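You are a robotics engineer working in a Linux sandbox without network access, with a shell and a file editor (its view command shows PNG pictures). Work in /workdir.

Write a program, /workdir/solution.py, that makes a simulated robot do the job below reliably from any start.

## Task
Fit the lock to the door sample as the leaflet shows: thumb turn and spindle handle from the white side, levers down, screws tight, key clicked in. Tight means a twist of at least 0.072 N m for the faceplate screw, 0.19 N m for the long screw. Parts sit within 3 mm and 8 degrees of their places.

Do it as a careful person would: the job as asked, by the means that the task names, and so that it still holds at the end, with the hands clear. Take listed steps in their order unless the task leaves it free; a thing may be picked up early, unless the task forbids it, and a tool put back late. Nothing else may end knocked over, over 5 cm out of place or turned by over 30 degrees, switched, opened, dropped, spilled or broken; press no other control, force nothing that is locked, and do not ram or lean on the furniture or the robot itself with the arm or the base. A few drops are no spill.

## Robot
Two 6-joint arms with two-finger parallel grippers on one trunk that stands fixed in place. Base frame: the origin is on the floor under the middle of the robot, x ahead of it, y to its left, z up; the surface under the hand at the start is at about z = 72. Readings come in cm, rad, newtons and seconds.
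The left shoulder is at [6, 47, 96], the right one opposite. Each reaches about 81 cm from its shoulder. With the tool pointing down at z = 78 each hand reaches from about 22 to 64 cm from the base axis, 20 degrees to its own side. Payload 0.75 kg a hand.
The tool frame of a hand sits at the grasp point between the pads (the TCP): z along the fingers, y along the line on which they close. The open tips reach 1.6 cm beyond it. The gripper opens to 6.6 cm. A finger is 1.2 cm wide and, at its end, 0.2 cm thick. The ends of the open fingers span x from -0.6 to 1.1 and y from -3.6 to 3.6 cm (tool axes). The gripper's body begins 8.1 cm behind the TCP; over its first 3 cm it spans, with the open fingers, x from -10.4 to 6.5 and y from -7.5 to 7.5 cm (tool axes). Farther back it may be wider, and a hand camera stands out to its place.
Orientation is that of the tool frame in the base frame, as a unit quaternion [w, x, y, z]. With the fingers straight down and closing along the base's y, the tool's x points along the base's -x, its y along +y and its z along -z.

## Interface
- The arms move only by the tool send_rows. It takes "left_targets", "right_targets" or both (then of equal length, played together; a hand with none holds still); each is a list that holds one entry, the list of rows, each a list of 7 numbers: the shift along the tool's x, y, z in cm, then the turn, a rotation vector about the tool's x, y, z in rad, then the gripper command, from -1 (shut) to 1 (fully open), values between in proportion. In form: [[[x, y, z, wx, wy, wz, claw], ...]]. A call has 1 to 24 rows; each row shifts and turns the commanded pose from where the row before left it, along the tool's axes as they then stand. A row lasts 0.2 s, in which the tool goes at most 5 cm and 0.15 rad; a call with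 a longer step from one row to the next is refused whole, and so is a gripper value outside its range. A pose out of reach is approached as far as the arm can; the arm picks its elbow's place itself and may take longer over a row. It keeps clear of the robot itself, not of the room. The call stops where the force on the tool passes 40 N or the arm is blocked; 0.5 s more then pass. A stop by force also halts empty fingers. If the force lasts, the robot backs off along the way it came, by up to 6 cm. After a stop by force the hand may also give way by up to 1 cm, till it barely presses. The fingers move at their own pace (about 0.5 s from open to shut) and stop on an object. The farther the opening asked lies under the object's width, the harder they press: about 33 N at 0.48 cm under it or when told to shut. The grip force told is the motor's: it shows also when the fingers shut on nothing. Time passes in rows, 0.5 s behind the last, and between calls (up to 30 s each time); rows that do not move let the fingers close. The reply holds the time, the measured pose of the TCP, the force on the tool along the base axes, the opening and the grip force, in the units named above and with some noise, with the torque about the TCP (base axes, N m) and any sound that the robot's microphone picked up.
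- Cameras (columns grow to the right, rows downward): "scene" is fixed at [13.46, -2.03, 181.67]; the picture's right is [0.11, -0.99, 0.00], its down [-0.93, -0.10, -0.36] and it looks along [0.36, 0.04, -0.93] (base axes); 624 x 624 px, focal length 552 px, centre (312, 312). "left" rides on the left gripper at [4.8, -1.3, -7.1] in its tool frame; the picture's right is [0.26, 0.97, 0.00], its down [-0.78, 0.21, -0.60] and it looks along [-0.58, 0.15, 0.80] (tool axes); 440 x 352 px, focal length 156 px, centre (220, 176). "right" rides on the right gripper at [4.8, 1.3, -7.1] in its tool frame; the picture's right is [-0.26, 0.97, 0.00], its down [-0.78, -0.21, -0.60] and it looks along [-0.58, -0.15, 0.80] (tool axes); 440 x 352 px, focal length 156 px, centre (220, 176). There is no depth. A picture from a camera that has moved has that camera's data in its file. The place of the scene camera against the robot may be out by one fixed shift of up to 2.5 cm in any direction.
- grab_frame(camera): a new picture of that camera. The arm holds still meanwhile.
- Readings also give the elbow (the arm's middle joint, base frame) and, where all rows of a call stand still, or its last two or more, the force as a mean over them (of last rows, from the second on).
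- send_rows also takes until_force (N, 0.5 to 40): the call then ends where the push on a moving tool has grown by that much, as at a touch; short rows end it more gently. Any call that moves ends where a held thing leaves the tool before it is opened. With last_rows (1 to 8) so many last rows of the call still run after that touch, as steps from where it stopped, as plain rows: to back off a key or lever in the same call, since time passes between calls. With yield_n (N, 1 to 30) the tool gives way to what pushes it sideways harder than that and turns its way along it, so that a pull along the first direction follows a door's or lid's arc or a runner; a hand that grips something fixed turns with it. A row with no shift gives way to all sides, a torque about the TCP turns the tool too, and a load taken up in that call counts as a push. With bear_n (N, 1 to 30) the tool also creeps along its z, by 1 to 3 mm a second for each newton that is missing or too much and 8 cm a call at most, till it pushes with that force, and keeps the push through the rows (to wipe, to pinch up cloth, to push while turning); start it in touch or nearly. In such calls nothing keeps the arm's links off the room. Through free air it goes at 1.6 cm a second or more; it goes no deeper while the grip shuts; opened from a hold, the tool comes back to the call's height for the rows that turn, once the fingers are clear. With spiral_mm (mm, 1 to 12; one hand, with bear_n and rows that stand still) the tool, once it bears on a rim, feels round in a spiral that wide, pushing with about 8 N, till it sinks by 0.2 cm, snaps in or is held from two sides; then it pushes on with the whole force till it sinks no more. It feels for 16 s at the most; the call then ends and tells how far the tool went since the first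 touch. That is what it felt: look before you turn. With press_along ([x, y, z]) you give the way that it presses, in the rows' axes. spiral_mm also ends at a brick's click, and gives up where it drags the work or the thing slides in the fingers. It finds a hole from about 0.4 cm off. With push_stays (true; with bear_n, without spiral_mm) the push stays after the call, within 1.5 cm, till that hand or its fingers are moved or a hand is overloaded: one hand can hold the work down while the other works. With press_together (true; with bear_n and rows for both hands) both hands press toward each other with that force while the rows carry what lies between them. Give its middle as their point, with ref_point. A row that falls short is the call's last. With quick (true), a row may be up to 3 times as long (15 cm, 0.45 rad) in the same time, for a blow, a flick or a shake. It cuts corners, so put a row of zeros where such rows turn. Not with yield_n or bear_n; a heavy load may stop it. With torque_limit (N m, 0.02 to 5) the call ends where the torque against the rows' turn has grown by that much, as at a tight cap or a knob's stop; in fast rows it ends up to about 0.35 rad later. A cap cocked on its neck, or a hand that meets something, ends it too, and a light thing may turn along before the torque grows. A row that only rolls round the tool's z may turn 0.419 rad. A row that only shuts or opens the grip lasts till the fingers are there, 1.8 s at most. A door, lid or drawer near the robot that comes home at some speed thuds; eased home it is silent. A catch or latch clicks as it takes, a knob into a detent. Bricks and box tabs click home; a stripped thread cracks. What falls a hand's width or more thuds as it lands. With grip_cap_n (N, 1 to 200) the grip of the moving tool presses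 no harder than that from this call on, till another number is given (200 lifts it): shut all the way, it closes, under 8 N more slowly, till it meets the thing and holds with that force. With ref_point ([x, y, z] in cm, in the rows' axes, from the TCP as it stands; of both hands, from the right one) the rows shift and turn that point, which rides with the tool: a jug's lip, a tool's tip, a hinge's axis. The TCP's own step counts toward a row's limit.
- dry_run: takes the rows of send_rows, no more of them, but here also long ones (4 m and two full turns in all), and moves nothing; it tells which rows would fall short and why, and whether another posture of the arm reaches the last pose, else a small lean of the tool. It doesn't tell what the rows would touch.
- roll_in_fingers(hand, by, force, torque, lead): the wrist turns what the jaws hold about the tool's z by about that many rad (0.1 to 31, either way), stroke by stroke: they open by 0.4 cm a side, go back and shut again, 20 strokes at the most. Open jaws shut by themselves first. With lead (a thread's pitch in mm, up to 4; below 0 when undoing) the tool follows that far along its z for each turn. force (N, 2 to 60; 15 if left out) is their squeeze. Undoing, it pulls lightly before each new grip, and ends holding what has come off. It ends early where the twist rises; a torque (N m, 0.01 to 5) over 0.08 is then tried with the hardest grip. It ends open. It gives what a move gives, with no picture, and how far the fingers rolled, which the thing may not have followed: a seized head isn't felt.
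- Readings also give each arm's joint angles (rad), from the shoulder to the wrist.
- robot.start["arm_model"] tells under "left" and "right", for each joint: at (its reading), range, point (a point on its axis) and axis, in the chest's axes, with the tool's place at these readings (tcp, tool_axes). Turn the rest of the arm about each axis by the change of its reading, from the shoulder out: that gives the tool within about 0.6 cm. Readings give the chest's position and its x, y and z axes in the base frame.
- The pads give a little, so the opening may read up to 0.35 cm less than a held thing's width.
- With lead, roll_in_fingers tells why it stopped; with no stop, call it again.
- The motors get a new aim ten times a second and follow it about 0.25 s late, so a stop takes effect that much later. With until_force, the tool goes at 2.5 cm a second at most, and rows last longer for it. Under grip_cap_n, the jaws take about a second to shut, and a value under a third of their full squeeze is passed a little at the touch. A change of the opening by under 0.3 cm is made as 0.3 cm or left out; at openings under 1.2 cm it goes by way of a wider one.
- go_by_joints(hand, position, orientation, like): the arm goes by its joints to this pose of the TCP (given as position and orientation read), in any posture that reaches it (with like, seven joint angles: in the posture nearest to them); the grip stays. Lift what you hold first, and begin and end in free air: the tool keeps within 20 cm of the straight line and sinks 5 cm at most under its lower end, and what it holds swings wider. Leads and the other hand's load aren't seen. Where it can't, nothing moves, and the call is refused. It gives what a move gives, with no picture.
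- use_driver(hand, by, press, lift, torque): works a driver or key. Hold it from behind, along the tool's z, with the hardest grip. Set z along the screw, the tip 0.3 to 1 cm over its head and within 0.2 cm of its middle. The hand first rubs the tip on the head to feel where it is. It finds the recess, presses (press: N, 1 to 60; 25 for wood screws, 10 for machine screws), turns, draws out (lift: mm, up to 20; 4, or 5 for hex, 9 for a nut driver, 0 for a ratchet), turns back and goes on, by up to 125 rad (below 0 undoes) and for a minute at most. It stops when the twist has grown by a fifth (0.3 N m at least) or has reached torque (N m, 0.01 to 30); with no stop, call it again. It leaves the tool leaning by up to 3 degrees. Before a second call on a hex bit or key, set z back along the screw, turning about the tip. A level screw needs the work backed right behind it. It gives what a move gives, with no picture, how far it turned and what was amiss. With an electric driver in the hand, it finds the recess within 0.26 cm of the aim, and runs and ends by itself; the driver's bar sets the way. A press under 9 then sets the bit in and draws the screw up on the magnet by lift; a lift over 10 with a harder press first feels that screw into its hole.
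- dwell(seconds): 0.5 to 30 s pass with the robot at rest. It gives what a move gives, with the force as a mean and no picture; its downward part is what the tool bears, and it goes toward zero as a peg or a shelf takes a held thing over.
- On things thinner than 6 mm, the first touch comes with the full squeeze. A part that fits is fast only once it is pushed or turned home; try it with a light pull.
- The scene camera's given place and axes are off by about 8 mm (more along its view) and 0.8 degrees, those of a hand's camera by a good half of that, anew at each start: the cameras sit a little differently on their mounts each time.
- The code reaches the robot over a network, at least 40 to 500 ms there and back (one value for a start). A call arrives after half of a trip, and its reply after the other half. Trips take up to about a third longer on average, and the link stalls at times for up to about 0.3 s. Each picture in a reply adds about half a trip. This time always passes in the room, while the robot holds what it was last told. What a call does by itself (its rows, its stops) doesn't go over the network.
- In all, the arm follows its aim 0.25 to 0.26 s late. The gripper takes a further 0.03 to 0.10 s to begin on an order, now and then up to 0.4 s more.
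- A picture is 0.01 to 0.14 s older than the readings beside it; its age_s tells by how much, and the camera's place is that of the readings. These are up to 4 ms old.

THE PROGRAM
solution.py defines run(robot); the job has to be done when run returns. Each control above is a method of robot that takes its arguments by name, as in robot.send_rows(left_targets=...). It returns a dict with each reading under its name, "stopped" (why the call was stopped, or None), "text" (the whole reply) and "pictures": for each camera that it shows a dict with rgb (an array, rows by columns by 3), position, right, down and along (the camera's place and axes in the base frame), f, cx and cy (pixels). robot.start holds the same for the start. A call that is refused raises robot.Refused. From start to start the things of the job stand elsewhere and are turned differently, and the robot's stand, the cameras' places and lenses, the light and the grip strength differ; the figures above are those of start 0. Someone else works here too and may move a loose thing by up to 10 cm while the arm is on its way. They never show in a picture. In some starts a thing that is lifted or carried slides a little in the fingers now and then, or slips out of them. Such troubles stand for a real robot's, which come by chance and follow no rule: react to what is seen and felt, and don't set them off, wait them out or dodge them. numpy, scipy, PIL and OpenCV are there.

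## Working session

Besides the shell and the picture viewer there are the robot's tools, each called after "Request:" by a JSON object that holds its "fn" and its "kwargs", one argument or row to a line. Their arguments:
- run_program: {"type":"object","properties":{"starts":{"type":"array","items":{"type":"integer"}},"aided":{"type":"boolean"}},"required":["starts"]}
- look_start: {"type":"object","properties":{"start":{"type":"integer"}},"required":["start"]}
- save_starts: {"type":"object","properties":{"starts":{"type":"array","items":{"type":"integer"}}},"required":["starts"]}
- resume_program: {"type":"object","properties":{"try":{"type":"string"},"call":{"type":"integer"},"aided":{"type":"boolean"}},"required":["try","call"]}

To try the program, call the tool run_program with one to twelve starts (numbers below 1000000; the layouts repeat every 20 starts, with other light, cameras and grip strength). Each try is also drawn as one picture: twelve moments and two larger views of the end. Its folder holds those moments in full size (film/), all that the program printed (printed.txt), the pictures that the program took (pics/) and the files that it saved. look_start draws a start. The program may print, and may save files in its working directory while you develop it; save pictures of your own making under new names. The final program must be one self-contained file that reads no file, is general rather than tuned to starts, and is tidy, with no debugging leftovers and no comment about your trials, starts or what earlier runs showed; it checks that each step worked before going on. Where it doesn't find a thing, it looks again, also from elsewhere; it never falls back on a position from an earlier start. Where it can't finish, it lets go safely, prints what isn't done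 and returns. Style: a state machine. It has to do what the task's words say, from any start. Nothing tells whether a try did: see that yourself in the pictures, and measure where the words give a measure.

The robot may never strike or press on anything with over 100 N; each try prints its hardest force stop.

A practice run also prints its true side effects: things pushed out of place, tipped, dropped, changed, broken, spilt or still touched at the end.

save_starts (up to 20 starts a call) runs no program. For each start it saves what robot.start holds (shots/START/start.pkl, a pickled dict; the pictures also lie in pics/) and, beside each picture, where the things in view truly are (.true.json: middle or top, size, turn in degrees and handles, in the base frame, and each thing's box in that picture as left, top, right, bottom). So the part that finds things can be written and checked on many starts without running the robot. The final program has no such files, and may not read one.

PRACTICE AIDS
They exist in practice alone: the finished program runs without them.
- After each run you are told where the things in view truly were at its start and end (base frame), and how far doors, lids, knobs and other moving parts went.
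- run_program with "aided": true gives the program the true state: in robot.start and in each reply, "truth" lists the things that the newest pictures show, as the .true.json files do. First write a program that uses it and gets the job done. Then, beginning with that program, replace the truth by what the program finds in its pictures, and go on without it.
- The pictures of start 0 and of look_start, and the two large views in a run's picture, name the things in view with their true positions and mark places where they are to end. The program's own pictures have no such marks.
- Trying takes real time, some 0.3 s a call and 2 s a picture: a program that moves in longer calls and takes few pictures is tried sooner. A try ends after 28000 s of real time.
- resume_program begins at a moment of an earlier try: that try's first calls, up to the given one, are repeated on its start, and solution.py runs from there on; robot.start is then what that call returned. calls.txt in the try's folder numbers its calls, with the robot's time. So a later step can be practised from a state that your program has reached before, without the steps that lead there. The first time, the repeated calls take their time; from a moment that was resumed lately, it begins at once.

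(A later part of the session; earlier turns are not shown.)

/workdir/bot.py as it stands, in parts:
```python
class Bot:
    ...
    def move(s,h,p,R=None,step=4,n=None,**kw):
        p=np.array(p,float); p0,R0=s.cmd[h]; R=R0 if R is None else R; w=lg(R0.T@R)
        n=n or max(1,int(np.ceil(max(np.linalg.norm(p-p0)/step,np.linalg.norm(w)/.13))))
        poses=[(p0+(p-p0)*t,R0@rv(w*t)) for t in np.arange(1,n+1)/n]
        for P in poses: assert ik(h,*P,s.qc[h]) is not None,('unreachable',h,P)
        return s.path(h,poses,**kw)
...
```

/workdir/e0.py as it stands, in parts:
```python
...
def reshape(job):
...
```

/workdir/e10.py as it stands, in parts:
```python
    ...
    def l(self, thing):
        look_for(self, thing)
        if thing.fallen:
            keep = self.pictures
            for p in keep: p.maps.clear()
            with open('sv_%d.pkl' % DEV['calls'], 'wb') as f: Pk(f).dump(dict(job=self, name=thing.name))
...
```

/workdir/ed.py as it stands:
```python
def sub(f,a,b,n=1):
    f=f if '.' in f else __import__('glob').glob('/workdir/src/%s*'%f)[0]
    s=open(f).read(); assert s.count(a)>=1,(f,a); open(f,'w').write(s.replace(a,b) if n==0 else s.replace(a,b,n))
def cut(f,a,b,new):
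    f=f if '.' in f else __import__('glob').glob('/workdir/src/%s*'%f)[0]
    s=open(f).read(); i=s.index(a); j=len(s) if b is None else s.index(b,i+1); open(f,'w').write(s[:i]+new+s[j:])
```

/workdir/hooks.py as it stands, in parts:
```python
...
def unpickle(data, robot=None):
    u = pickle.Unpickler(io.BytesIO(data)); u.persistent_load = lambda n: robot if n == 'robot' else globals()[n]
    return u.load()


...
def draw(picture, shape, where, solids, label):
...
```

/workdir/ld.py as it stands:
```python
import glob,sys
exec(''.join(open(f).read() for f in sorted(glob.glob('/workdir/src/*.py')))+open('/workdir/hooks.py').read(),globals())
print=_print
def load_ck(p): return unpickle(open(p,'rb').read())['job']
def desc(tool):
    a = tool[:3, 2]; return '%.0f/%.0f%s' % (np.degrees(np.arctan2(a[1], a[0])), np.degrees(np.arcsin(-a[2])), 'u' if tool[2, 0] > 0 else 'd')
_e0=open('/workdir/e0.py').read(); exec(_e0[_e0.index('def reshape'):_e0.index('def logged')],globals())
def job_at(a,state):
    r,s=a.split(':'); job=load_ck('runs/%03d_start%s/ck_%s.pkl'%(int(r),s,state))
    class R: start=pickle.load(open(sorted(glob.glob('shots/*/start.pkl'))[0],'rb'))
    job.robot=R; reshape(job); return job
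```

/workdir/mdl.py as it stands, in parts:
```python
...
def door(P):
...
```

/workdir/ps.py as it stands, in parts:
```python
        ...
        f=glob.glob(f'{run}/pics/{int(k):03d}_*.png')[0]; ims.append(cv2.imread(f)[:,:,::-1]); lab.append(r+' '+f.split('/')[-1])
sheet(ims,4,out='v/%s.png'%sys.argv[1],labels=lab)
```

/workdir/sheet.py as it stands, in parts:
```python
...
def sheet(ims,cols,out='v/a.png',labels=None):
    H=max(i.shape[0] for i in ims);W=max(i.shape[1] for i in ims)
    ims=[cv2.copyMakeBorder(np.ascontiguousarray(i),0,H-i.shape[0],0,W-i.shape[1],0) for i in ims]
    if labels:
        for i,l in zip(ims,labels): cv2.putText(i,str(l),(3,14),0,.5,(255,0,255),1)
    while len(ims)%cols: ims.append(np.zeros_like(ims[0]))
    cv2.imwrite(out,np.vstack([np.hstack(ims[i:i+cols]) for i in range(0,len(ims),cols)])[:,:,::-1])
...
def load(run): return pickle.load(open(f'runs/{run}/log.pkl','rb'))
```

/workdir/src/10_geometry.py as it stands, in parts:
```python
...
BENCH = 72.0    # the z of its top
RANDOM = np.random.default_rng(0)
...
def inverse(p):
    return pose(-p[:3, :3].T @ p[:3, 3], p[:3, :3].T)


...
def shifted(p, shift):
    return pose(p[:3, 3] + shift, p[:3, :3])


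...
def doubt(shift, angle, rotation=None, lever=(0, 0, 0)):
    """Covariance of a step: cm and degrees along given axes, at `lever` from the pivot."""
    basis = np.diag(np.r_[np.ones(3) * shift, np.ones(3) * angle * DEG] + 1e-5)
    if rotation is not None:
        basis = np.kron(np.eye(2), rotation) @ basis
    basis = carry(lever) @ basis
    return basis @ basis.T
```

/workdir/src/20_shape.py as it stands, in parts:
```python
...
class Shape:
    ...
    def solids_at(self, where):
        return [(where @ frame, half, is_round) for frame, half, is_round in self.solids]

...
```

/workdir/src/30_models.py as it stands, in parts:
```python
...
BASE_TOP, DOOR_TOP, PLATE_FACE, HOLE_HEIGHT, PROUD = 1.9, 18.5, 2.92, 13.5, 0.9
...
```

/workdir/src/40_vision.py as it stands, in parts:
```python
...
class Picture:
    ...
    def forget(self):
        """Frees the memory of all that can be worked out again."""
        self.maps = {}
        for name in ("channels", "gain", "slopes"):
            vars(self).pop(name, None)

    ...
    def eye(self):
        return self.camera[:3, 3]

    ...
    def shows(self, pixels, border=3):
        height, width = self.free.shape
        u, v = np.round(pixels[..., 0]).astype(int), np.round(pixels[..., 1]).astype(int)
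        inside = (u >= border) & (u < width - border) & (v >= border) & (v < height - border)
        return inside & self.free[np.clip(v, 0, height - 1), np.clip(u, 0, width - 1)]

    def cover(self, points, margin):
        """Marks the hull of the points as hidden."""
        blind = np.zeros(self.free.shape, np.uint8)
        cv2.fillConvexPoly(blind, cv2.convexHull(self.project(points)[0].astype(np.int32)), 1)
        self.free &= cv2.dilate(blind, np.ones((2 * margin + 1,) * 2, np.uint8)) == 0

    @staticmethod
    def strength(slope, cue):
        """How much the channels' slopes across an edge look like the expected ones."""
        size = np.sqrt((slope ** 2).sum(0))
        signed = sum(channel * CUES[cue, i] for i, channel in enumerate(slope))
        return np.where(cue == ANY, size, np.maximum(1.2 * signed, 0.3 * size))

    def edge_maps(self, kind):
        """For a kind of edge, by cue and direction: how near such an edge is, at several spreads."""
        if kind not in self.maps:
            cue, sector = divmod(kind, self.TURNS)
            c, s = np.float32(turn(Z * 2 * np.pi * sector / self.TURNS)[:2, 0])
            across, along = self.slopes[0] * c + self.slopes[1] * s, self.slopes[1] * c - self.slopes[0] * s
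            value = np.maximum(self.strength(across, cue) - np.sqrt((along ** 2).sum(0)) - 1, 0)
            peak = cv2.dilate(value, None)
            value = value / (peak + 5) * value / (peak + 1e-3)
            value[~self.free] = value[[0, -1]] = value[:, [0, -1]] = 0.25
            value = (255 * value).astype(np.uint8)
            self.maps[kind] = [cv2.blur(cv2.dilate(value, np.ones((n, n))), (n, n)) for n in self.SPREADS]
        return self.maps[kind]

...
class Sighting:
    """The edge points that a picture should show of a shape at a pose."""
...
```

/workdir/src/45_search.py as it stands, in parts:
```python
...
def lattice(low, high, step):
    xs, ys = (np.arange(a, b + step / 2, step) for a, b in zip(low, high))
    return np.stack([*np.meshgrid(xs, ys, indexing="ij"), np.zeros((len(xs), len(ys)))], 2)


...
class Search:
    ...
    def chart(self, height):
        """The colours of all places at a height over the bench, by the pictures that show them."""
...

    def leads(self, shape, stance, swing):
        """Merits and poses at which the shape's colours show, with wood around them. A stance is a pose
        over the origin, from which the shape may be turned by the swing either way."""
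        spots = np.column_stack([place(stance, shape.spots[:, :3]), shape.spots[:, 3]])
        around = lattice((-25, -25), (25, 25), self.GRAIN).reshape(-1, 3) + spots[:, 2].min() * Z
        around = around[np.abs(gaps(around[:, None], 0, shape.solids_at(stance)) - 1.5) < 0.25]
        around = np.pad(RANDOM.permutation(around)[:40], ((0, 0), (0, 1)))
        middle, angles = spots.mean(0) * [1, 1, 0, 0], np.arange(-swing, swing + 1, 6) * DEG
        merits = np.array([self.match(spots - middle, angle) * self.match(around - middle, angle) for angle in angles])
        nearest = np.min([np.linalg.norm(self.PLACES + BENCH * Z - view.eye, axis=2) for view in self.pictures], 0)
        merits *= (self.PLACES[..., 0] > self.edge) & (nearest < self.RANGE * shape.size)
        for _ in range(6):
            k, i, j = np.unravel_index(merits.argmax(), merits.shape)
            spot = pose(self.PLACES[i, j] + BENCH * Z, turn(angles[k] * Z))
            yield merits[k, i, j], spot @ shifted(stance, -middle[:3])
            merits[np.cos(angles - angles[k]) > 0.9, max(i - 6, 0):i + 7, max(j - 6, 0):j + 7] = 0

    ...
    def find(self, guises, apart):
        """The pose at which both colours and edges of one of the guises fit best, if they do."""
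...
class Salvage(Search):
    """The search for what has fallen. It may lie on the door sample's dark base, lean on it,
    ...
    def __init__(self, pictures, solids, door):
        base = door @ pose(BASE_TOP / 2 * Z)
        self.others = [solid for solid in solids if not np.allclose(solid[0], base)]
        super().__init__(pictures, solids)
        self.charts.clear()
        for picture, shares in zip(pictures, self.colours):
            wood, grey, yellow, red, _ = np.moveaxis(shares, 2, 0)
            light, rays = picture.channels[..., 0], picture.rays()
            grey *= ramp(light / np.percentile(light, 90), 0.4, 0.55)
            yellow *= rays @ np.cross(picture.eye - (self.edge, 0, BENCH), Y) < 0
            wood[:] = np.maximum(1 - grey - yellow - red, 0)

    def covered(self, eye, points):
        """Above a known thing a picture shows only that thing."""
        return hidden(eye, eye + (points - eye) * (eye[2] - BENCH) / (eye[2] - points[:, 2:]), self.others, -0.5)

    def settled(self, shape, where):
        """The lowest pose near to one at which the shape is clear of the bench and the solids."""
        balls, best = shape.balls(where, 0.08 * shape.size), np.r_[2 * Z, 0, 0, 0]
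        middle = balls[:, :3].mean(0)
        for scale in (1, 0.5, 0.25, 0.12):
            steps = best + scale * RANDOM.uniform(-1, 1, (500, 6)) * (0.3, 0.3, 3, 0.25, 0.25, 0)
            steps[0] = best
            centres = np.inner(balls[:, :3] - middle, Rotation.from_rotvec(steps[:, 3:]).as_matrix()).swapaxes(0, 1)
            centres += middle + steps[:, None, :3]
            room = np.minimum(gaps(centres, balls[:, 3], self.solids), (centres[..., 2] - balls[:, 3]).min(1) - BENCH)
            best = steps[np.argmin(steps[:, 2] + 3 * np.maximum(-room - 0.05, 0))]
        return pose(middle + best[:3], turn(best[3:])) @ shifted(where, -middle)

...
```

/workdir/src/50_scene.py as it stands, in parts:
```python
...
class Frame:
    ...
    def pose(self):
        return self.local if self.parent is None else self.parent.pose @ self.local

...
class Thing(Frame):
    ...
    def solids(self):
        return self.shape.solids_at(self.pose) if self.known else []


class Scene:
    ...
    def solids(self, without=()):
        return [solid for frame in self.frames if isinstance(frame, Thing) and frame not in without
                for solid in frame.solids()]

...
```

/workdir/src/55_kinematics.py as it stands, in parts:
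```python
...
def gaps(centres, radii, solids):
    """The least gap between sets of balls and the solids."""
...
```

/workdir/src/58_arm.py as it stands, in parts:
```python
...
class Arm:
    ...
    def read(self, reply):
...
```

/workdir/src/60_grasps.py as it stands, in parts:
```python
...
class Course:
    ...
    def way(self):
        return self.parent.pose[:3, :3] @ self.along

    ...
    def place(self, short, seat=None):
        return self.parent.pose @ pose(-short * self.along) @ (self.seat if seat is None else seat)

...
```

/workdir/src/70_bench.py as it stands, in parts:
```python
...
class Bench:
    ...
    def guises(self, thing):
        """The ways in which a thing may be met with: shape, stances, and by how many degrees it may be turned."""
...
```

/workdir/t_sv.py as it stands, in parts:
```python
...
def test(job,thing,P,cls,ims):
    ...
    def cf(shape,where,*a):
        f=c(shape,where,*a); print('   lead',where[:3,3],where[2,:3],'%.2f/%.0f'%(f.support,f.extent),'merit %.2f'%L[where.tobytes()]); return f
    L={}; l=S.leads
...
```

```bash
cd /workdir && cat sheet.py; ls runs/150_start605/fits | tail -32 | tr '\n' ' '; grep -A12 dropped runs/150_start605/full.txt | cut -c1-170; cat > t_f.py <<'EOF'
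from ld import *
from sheet import sheet
ims=[]
for r in sys.argv[2:]:
    F=pickle.load(open('runs/%s/fits.pkl'%r,'rb')); F=[f for f in F if f['name'].startswith(sys.argv[1])]
    for f in F[-8:]: print(r,f['n'],f['pose'][:3,3],f['pose'][2,:3],'%.2f'%f['support'])
    for f in F[-7:-3]: ims.append(cv2.imread('runs/%s/fits/%03d.jpg'%(r,f['n']))[:,:,::-1])
sheet(ims,4,out='v/a.png')
EOF
python3 t_f.py spindle 150_start602 150_start605
```

```text
import pickle,cv2,numpy as np
def sheet(ims,cols,out='v/a.png',labels=None):
    H=max(i.shape[0] for i in ims);W=max(i.shape[1] for i in ims)
    ims=[cv2.copyMakeBorder(np.ascontiguousarray(i),0,H-i.shape[0],0,W-i.shape[1],0) for i in ims]
    if labels:
        for i,l in zip(ims,labels): cv2.putText(i,str(l),(3,14),0,.5,(255,0,255),1)
    while len(ims)%cols: ims.append(np.zeros_like(ims[0]))
    cv2.imwrite(out,np.vstack([np.hstack(ims[i:i+cols]) for i in range(0,len(ims),cols)])[:,:,::-1])
def crop(im,x0,y0,x1,y1,s): return cv2.resize(im[y0:y1,x0:x1],None,fx=s,fy=s,interpolation=cv2.INTER_CUBIC)
def load(run): return pickle.load(open(f'runs/{run}/log.pkl','rb'))
056.jpg 057.jpg 058.jpg 059.jpg 060.jpg 061.jpg 062.jpg 063.jpg 064.jpg 065.jpg 066.jpg 067.jpg 068.jpg 069.jpg 070.jpg 071.jpg 072.jpg 073.jpg 074.jpg 075.jpg 076.jpg 077.jpg 078.jpg 079.jpg 080.jpg 081.jpg 082.jpg 083.jpg 084.jpg 085.jpg 086.jpg 087.jpg c168 dropped spindle handle [ 45.8  -6.4 102.9] edge 30.0 door [42.5  4.9]
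 TROUBLE c168 the held thing left the tool < drop hand_over fetch fit_level fit_spindle
Could not put the spindle handle in from the white side: the held thing left the tool
  fit53 c200 r door sample 0.00/0 [0.00 0.00 0.00 | 0.0 0.0 0.0] chi 0.0 UNSEEN
 found [ 48.2 -33.2  72.6]
 noted spindle handle [ 47.6 -37.7  72.7] -22
 TROUBLE c232 the hands find no way to take the spindle handle < first_grasp pick fetch fit_level fit_spindle
Could not put the spindle handle in from the white side: the hands find no way to take the spindle handle
 TROUBLE c244 the hands find no way to take the spindle handle < first_grasp pick fetch fit_level fit_spindle
Could not put the spindle handle in from the white side: the hands find no way to take the spindle handle
 TROUBLE c256 the hands find no way to take the spindle handle < first_grasp pick fetch fit_level fit_spindle
Could not put the spindle handle in from the white side: the hands find no way to take the spindle handle
 TROUBLE c268 the hands find no way to take the spindle handle < first_grasp pick fetch fit_level fit_spindle
150_start602 66 [41.53 18.54 72.23] [-0.97  0.05 -0.23] 0.54
150_start602 69 [41.34 18.6  72.14] [-0.97  0.07 -0.23] 0.55
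150_start602 72 [40.96 18.6  72.22] [-0.97  0.06 -0.22] 0.53
150_start602 75 [41.02 18.45 72.14] [-0.97  0.06 -0.22] 0.57
150_start602 76 [40.99 17.43 72.17] [-0.97  0.09 -0.22] 0.49
150_start602 77 [41.12 17.67 72.15] [-0.97  0.08 -0.22] 0.44
150_start602 80 [40.75 18.54 71.99] [-0.97  0.06 -0.22] 0.49
150_start602 83 [40.82 18.37 71.91] [-0.97  0.07 -0.22] 0.51
150_start605 42 [34.65 42.36 72.95] [ 1. -0.  0.] 0.53
150_start605 43 [34.66 42.43 79.  ] [ 1.   -0.01 -0.01] 0.69
150_start605 66 [ 47.89 -37.26  72.85] [-0.96  0.09  0.27] 0.60
150_start605 69 [ 48.13 -37.28  72.89] [-0.96  0.1   0.28] 0.53
150_start605 72 [ 47.96 -37.26  72.87] [-0.96  0.08  0.27] 0.57
150_start605 75 [ 48.   -37.24  72.89] [-0.96  0.08  0.27] 0.50
150_start605 78 [ 47.87 -37.28  73.  ] [-0.96  0.07  0.27] 0.47
150_start605 81 [ 47.93 -37.27  72.91] [-0.96  0.07  0.27] 0.52
```

View /workdir/v/a.png

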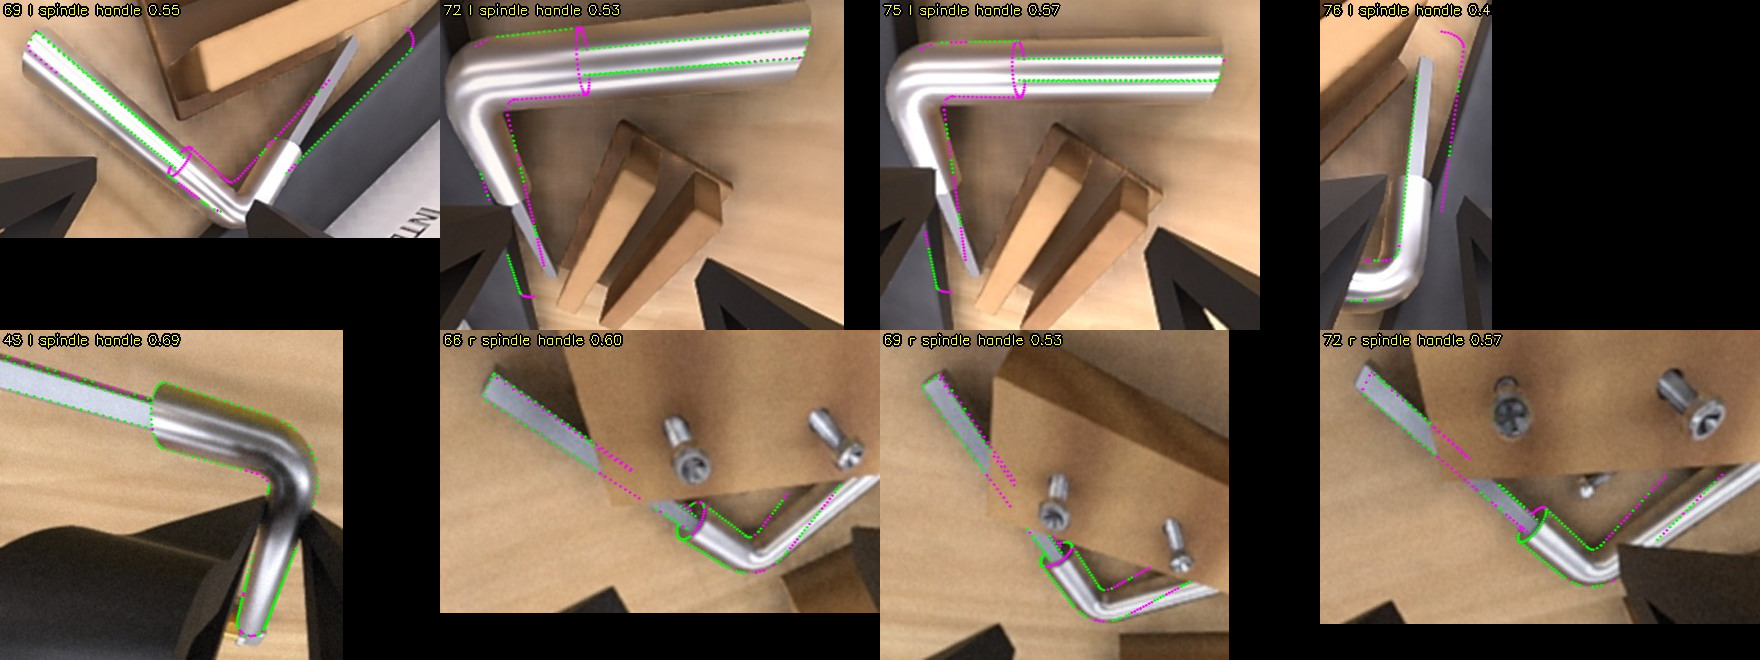

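```bash
cd /workdir && cat > /tmp/p3.py <<'EOF'
from ed import *
cut('45','    def leads(self, shape, stance, swing):\n        """Merits','        middle, angles =','''    @staticmethod
    def pattern(shape, stance):
        """The coloured spots of a shape in a stance, and spots of wood around it."""
        spots = np.column_stack([place(stance, shape.spots[:, :3]), shape.spots[:, 3]])
        around = lattice((-25, -25), (25, 25), 0.5).reshape(-1, 3) + spots[:, 2].min() * Z
        around = around[np.abs(gaps(around[:, None], 0, shape.solids_at(stance)) - 1.5) < 0.25]
        return spots, np.pad(RANDOM.permutation(around)[:40], ((0, 0), (0, 1)))

    def leads(self, shape, stance, swing):
        """Merits and poses at which the shape's pattern shows. A stance is a pose over the origin,
        from which the shape may be turned by the swing either way."""
        spots, around = self.pattern(shape, stance)
''')
cut('45','    def settled(self',None,'''    def merits(self, spots, moves):
        """How well the spots of every colour fit after each move."""
        cells = np.round((place(moves, spots[:, :3]) - self.PLACES[0, 0] - BENCH * Z) / self.GRAIN).astype(int)
        i, j, k = np.moveaxis(np.clip(cells, 0, np.array(self.volume.shape[1:]) - 1), 2, 0)
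        shares = self.volume[spots[:, 3].astype(int), i, j, k]
        return np.prod([shares[:, spots[:, 3] == colour].mean(1) + 0.05 for colour in set(spots[:, 3])], 0)

    def leaning(self, shape, stance, where):
        """The merit and the pose, near to one and tilted at will, at which the shape's pattern shows best."""
        patterns, balls = self.pattern(shape, stance), shape.balls(np.eye(4))
        middle = pose(balls[:, :3].mean(0))
        for scale in (1, 0.7, 0.5, 0.3, 0.2, 0.1):
            steps = scale * RANDOM.normal(size=(1000, 6)) * np.linspace(0, 1, 1000)[:, None] ** 0.3
            poses = np.tile(middle, (len(steps), 1, 1))
            poses[:, :3, :3] = Rotation.from_rotvec(0.25 * steps[:, 3:]).as_matrix()
            poses[:, :3, 3] += steps[:, :3]
            poses = where @ poses @ inverse(middle)
            lowest = (place(poses, balls[:, :3])[..., 2] - balls[:, 3]).min(1) - BENCH
            poses[:, 2, 3] += np.clip(lowest, 0, BASE_TOP) - lowest
            merits = np.prod([self.merits(spots, poses @ inverse(stance)) for spots in patterns], 0)
            where = poses[merits.argmax()]
        return merits.max(), where

    def leads(self, shape, stance, swing):
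        for height in (0, BASE_TOP, 2 * BASE_TOP):
            for merit, where in super().leads(shape, shifted(stance, height * Z), swing):
                if where[0, 3] < self.FARTHEST:
                    best, leaning = self.leaning(shape, stance, where)
                    yield best, leaning
                    if not height:
                        yield 1.2 * merit, where
''')
sub('45','''            wood[:] = np.maximum(1 - grey - yellow - red, 0)
''','''            wood[:] = np.maximum(1 - grey - yellow - red, 0)
            picture.forget()
        inner = slice(self.MARGIN, -self.MARGIN)
        self.volume = np.stack([np.array(self.chart(k * self.GRAIN))[:, inner, inner] for k in range(18)], 3)
''')
EOF
PYTHONPATH=. python3 /tmp/p3.py; cat > t_sv2.py <<'EOF'
from ld import *
import time
from sheet import sheet
ims=[]
for a in sys.argv[2:]:
    d=unpickle(open(glob.glob('runs/15*_start%s/sv_%s*.pkl'%tuple((a+':').split(':')[:2]))[0],'rb').read()); job=d['job']; thing=[f for f in job.scene.frames if getattr(f,'name','')==d['name']][0]
    t=time.time(); P=job.pictures; S=Salvage(P,job.scene.solids(),job.door.pose); c=S.confirm; t1=time.time()-t
    def cf(shape,where,*a):
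        f=c(shape,where,*a)
        if 'v' in sys.argv[1]: print('   lead',where[:3,3],where[2,:3],'%.2f/%.0f'%(f.support,f.extent),'merit %.2f'%L[where.tobytes()])
        return f
    L={}; l=S.leads
    def ld(*a):
        for m,w in l(*a): L[w.tobytes()]=m; yield m,w
    S.confirm=cf; S.leads=ld
    w=S.find(job.guises(thing),doubt(.25,.7)); print(a,'%.1fs %.1fs'%(t1,time.time()-t),None if w is None else (w[:3,3],w[2,:3],place(w,(0,-1,-4.95))),np.sort(list(L.values()))[::-1][:6])
    if w is None: w=np.frombuffer(max(L,key=L.get)).reshape(4,4); a+=' NOT'
    for p in sorted(P,key=lambda v:-Sighting(v,thing.shape,w,S.solids).weights.sum())[:2]: ims.append(draw(p,thing.shape,w,S.solids,a))
sheet(ims,4,out='v/%s.png'%sys.argv[1][0])
EOF
python3 t_sv2.py av 602 605 606:220 > /tmp/o1 & python3 t_sv2.py bv 604 607 600 > /tmp/o2; wait; cat /tmp/o1 /tmp/o2
```

```text
   lead [40.23 19.9  74.16] [-0.99  0.11  0.1 ] 0.58/240 merit 0.68
   lead [45.34 14.98 76.48] [ 0.84 -0.54 -0.1 ] 0.40/281 merit 0.67
   lead [40.22 20.07 73.98] [-0.99  0.13  0.01] 0.55/249 merit 0.66
   lead [45.09 14.95 75.93] [ 0.89 -0.45 -0.01] 0.50/294 merit 0.65
   lead [40.22 20.12 74.39] [-0.96  0.22  0.18] 0.57/242 merit 0.65
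   lead [45.34 14.94 76.44] [ 0.84 -0.54 -0.03] 0.38/271 merit 0.65
   lead [45.2  14.95 76.15] [ 0.92 -0.39 -0.02] 0.42/273 merit 0.65
   lead [40.18 20.11 74.3 ] [-0.95  0.21  0.24] 0.57/241 merit 0.64
   lead [46.18 14.95 72.95] [1. 0. 0.] 0.52/220 merit 0.63
   lead [44.85 15.57 74.6 ] [0.93 0.26 0.26] 0.55/228 merit 0.62
   lead [45.57 15.23 74.09] [0.96 0.24 0.16] 0.55/238 merit 0.61
   lead [40.92 19.12 72.95] [-1.  0.  0.] 0.58/200 merit 0.60
602 5.1s 33.0s (array([40.83, 18.91, 74.  ]), array([-0.97,  0.07,  0.23]), array([45.43, 20.6 , 72.79])) [0.68 0.67 0.66 0.65 0.65 0.65]
   lead [ 47.65 -37.6   72.95] [-1.  0.  0.] 0.53/189 merit 0.74
   lead [ 47.84 -37.32  73.33] [-0.99 -0.09 -0.06] 0.51/185 merit 0.66
   lead [ 47.78 -37.26  73.75] [-1.   -0.    0.05] 0.50/186 merit 0.63
   lead [ 47.82 -37.33  73.54] [-1.   -0.08 -0.01] 0.51/190 merit 0.63
   lead [ 49.94 -36.69  73.42] [-0.67 -0.14 -0.73] 0.20/125 merit 0.60
   lead [ 47.41 -37.86  73.74] [-1.    0.    0.06] 0.50/186 merit 0.60
   lead [ 50.02 -32.3   73.42] [ 1.   -0.09 -0.01] 0.49/189 merit 0.60
   lead [ 50.4  -31.73  74.63] [ 0.84 -0.43 -0.32] 0.42/204 merit 0.59
   lead [ 49.61 -31.45  73.65] [ 1.   -0.03 -0.04] 0.51/199 merit 0.58
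   lead [ 48.83 -37.62  73.4 ] [-0.77 -0.12 -0.62] 0.38/214 merit 0.58
   lead [ 49.61 -31.77  73.35] [ 0.98 -0.11 -0.14] 0.49/185 merit 0.58
   lead [ 49.69 -31.98  72.95] [1. 0. 0.] 0.50/196 merit 0.57
605 7.7s 26.7s (array([ 47.48, -37.56,  72.82]), array([-1.  , -0.05,  0.03]), array([ 44.13, -33.78,  72.71])) [0.74 0.66 0.63 0.63 0.6  0.6 ]
   lead [ 35.9  -19.62  74.76] [-0.86 -0.45 -0.24] 0.20/211 merit 0.60
   lead [ 37.12 -25.79  73.6 ] [-1.    0.04 -0.03] 0.50/164 merit 0.60
   lead [ 36.07 -18.61  75.14] [-0.84 -0.51 -0.18] 0.24/183 merit 0.60
   lead [ 36.01 -19.35  74.82] [-0.88 -0.44 -0.19] 0.18/205 merit 0.59
   lead [ 37.4  -26.15  72.95] [-1.  0.  0.] 0.62/128 merit 0.58
   lead [ 35.96 -19.63  74.21] [-0.92 -0.3  -0.23] 0.20/202 merit 0.58
   lead [ 36.53 -22.8   73.75] [-0.94 -0.1  -0.32] 0.52/122 merit 0.57
   lead [ 36.2  -31.93  72.95] [-1.  0.  0.] 0.22/215 merit 0.57
   lead [ 36.73 -24.8   72.95] [1. 0. 0.] 0.32/210 merit 0.57
   lead [ 36.25 -20.62  72.95] [-1.  0.  0.] 0.22/204 merit 0.56
   lead [ 37.17 -25.92  73.33] [ 0.98 -0.07 -0.17] 0.35/216 merit 0.56
   lead [ 37.07 -25.81  73.7 ] [ 1.   -0.01 -0.08] 0.34/216 merit 0.56
606:220 7.5s 18.2s (array([ 37.78, -27.01,  73.12]), array([-1.  , -0.04, -0.  ]), array([ 41.69, -23.82,  73.18])) [0.6  0.6  0.6  0.59 0.58 0.58]
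   lead [ 27.01 -38.51  75.06] [0.94 0.35 0.  ] 0.23/167 merit 0.49
   lead [ 27.09 -38.21  75.  ] [0.94 0.35 0.02] 0.23/162 merit 0.48
   lead [ 62.76 -11.72  72.95] [-1.  0.  0.] 0.93/35 merit 0.48
604 5.1s 13.7s (array([ 61.49, -12.04,  72.85]), array([-1.  , -0.02, -0.  ]), array([60.5 , -7.09, 72.9 ])) [0.49 0.48 0.48 0.46 0.46 0.44]
   lead [ 55.26 -13.72  72.95] [-1.  0.  0.] 0.80/20 merit 0.44
   lead [ 59.4  -11.19  73.2 ] [ 0.61  0.07 -0.79] 0.39/129 merit 0.42
   lead [ 59.69 -10.74  73.31] [ 0.57 -0.11 -0.82] 0.27/169 merit 0.42
   lead [ 59.81 -10.72  73.32] [ 0.6  -0.12 -0.79] 0.28/173 merit 0.40
   lead [ 59.77 -14.92  72.95] [-1.  0.  0.] 0.23/115 merit 0.39
   lead [ 59.43 -10.99  72.95] [1. 0. 0.] 0.67/18 merit 0.39
   lead [ 30.97 -11.12  73.84] [ 0.99 -0.12  0.04] 0.69/111 merit 0.39
   lead [ 30.78 -10.24  72.95] [1. 0. 0.] 0.70/18 merit 0.39
   lead [ 55.47 -13.59  73.51] [-1.   -0.09 -0.02] 0.57/49 merit 0.38
   lead [55.26  0.72 72.95] [1. 0. 0.] 0.59/46 merit 0.38
   lead [ 54.42 -14.18  76.  ] [-0.92 -0.36  0.14] 0.36/198 merit 0.38
   lead [ 55.33 -13.87  73.97] [-0.99 -0.15  0.03] 0.48/149 merit 0.37
607 6.8s 28.6s (array([ 54.06, -14.25,  72.89]), array([-1.  , -0.01, -0.01]), array([52.75, -9.37, 72.96])) [0.44 0.42 0.42 0.4  0.39 0.39]
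   lead [ 43.42 -23.73  72.95] [-1.  0.  0.] 0.68/211 merit 0.97
   lead [ 43.03 -24.15  73.19] [-1.   -0.   -0.08] 0.64/217 merit 0.94
   lead [ 43.33 -23.58  73.3 ] [-1.    0.01 -0.09] 0.64/218 merit 0.93
   lead [ 43.44 -23.61  73.25] [-1.    0.   -0.04] 0.68/211 merit 0.92
   lead [ 43.4  -23.63  73.27] [-1.    0.01 -0.05] 0.68/211 merit 0.91
   lead [ 43.03 -23.6   73.36] [-0.99  0.02 -0.11] 0.62/221 merit 0.90
   lead [ 43.53 -23.63  73.29] [-1.    0.01 -0.06] 0.59/214 merit 0.90
   lead [ 43.04 -24.12  73.15] [-1.   -0.01 -0.09] 0.64/217 merit 0.87
   lead [ 43.04 -23.61  73.72] [-0.99  0.11 -0.03] 0.66/181 merit 0.85
   lead [ 40.81 -30.02  72.95] [1. 0. 0.] 0.53/229 merit 0.75
   lead [ 40.48 -29.32  73.64] [ 1.    0.03 -0.02] 0.52/231 merit 0.74
   lead [ 40.86 -29.68  73.44] [ 1.   -0.03 -0.04] 0.57/180 merit 0.74
600 6.8s 24.4s (array([ 43.42, -23.87,  72.86]), array([-1.  , -0.02, -0.01]), array([ 46.41, -27.94,  72.95])) [0.97 0.94 0.93 0.92 0.91 0.9 ]
```

View /workdir/v/a.png

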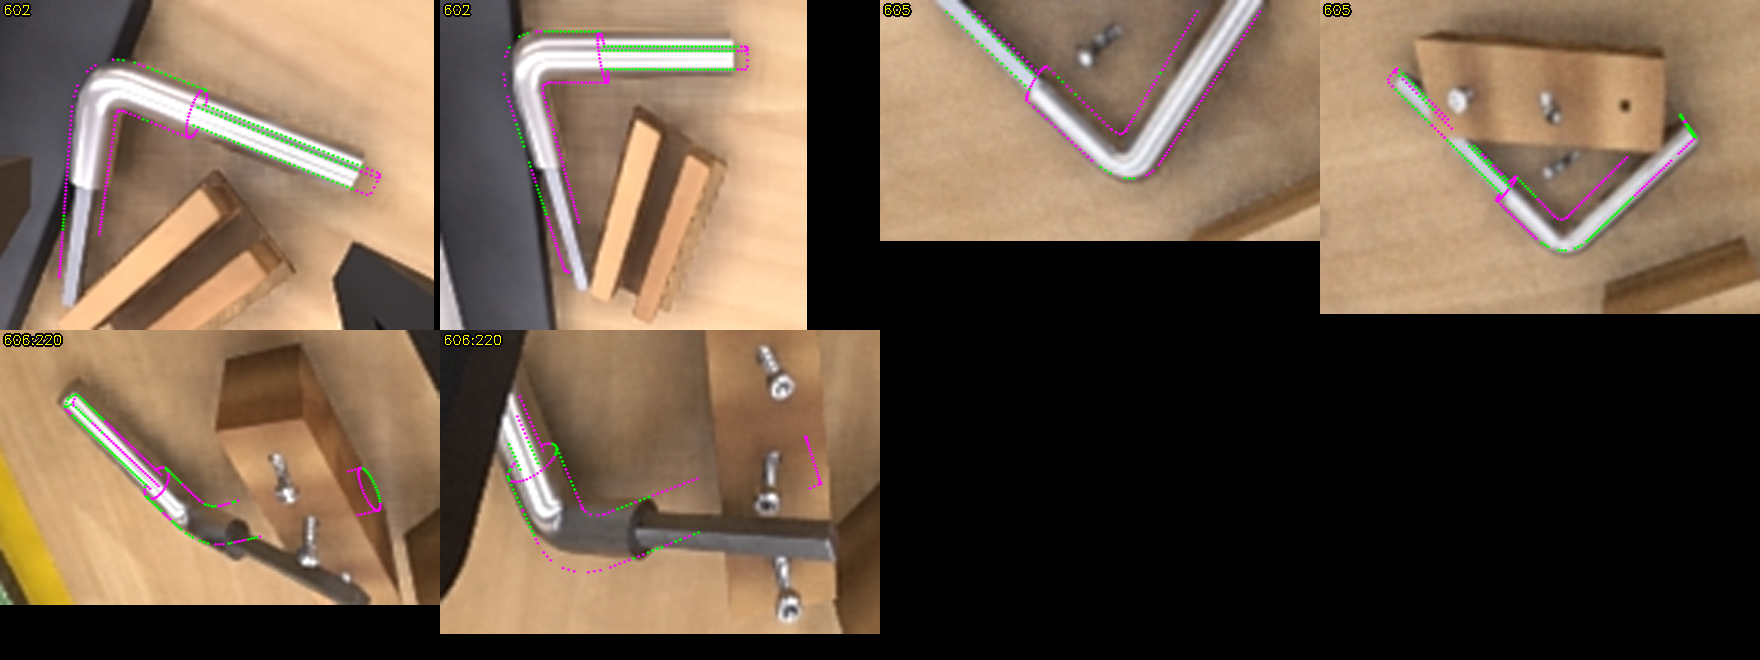

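View /workdir/v/b.png

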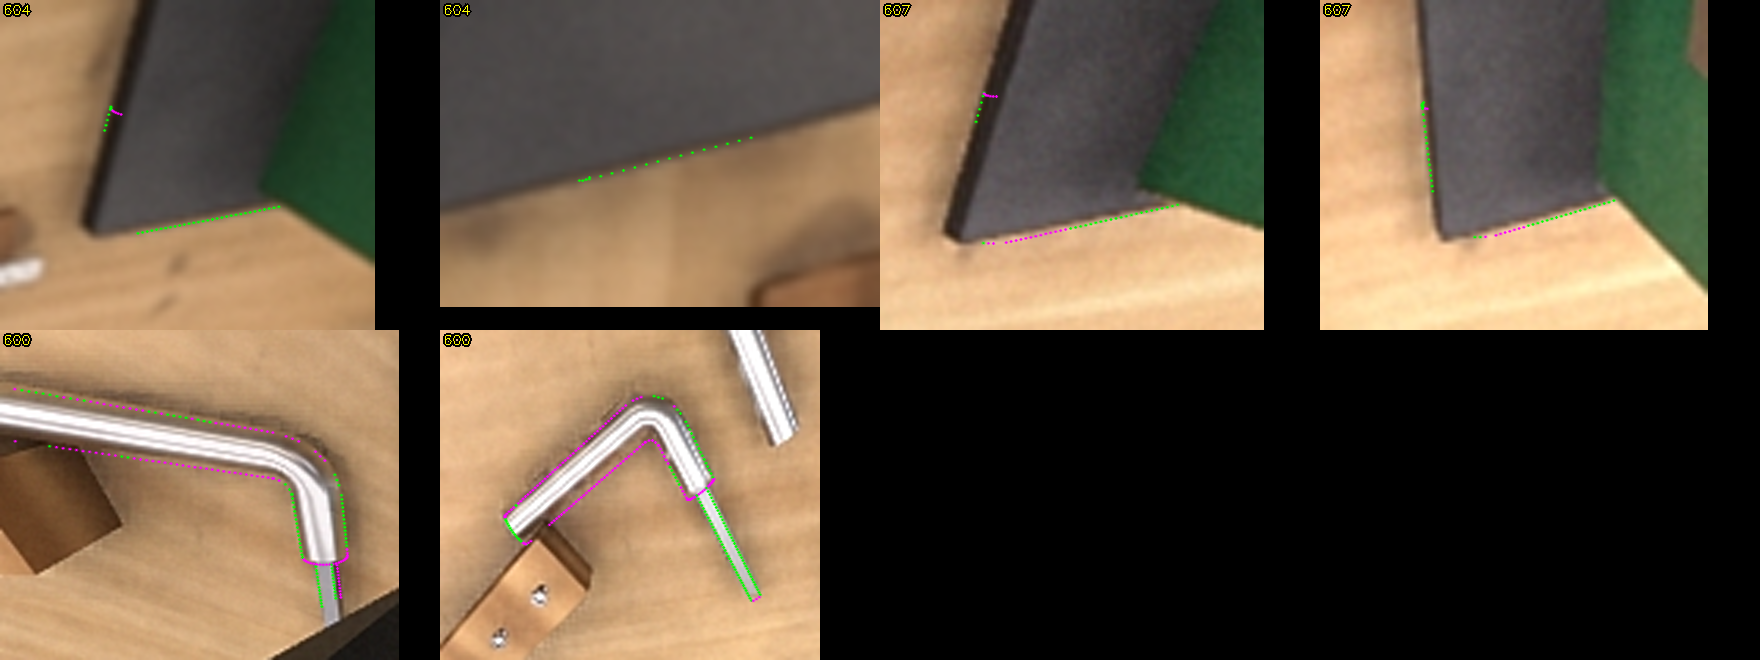

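```bash
cd /workdir && cat > t_sv3.py <<'EOF'
from ld import *
from sheet import sheet
ims=[]
for a in sys.argv[1:]:
    d=unpickle(open(glob.glob('runs/15*_start%s/sv_%s*.pkl'%tuple((a+':').split(':')[:2]))[0],'rb').read()); job=d['job']
    ims+=[job.pictures[i].rgb for i in (0,3,5,8,10,12,15,17)]
sheet(ims,4,out='v/a.png')
EOF
python3 t_sv3.py 604 607
```

```text
(no output)
```

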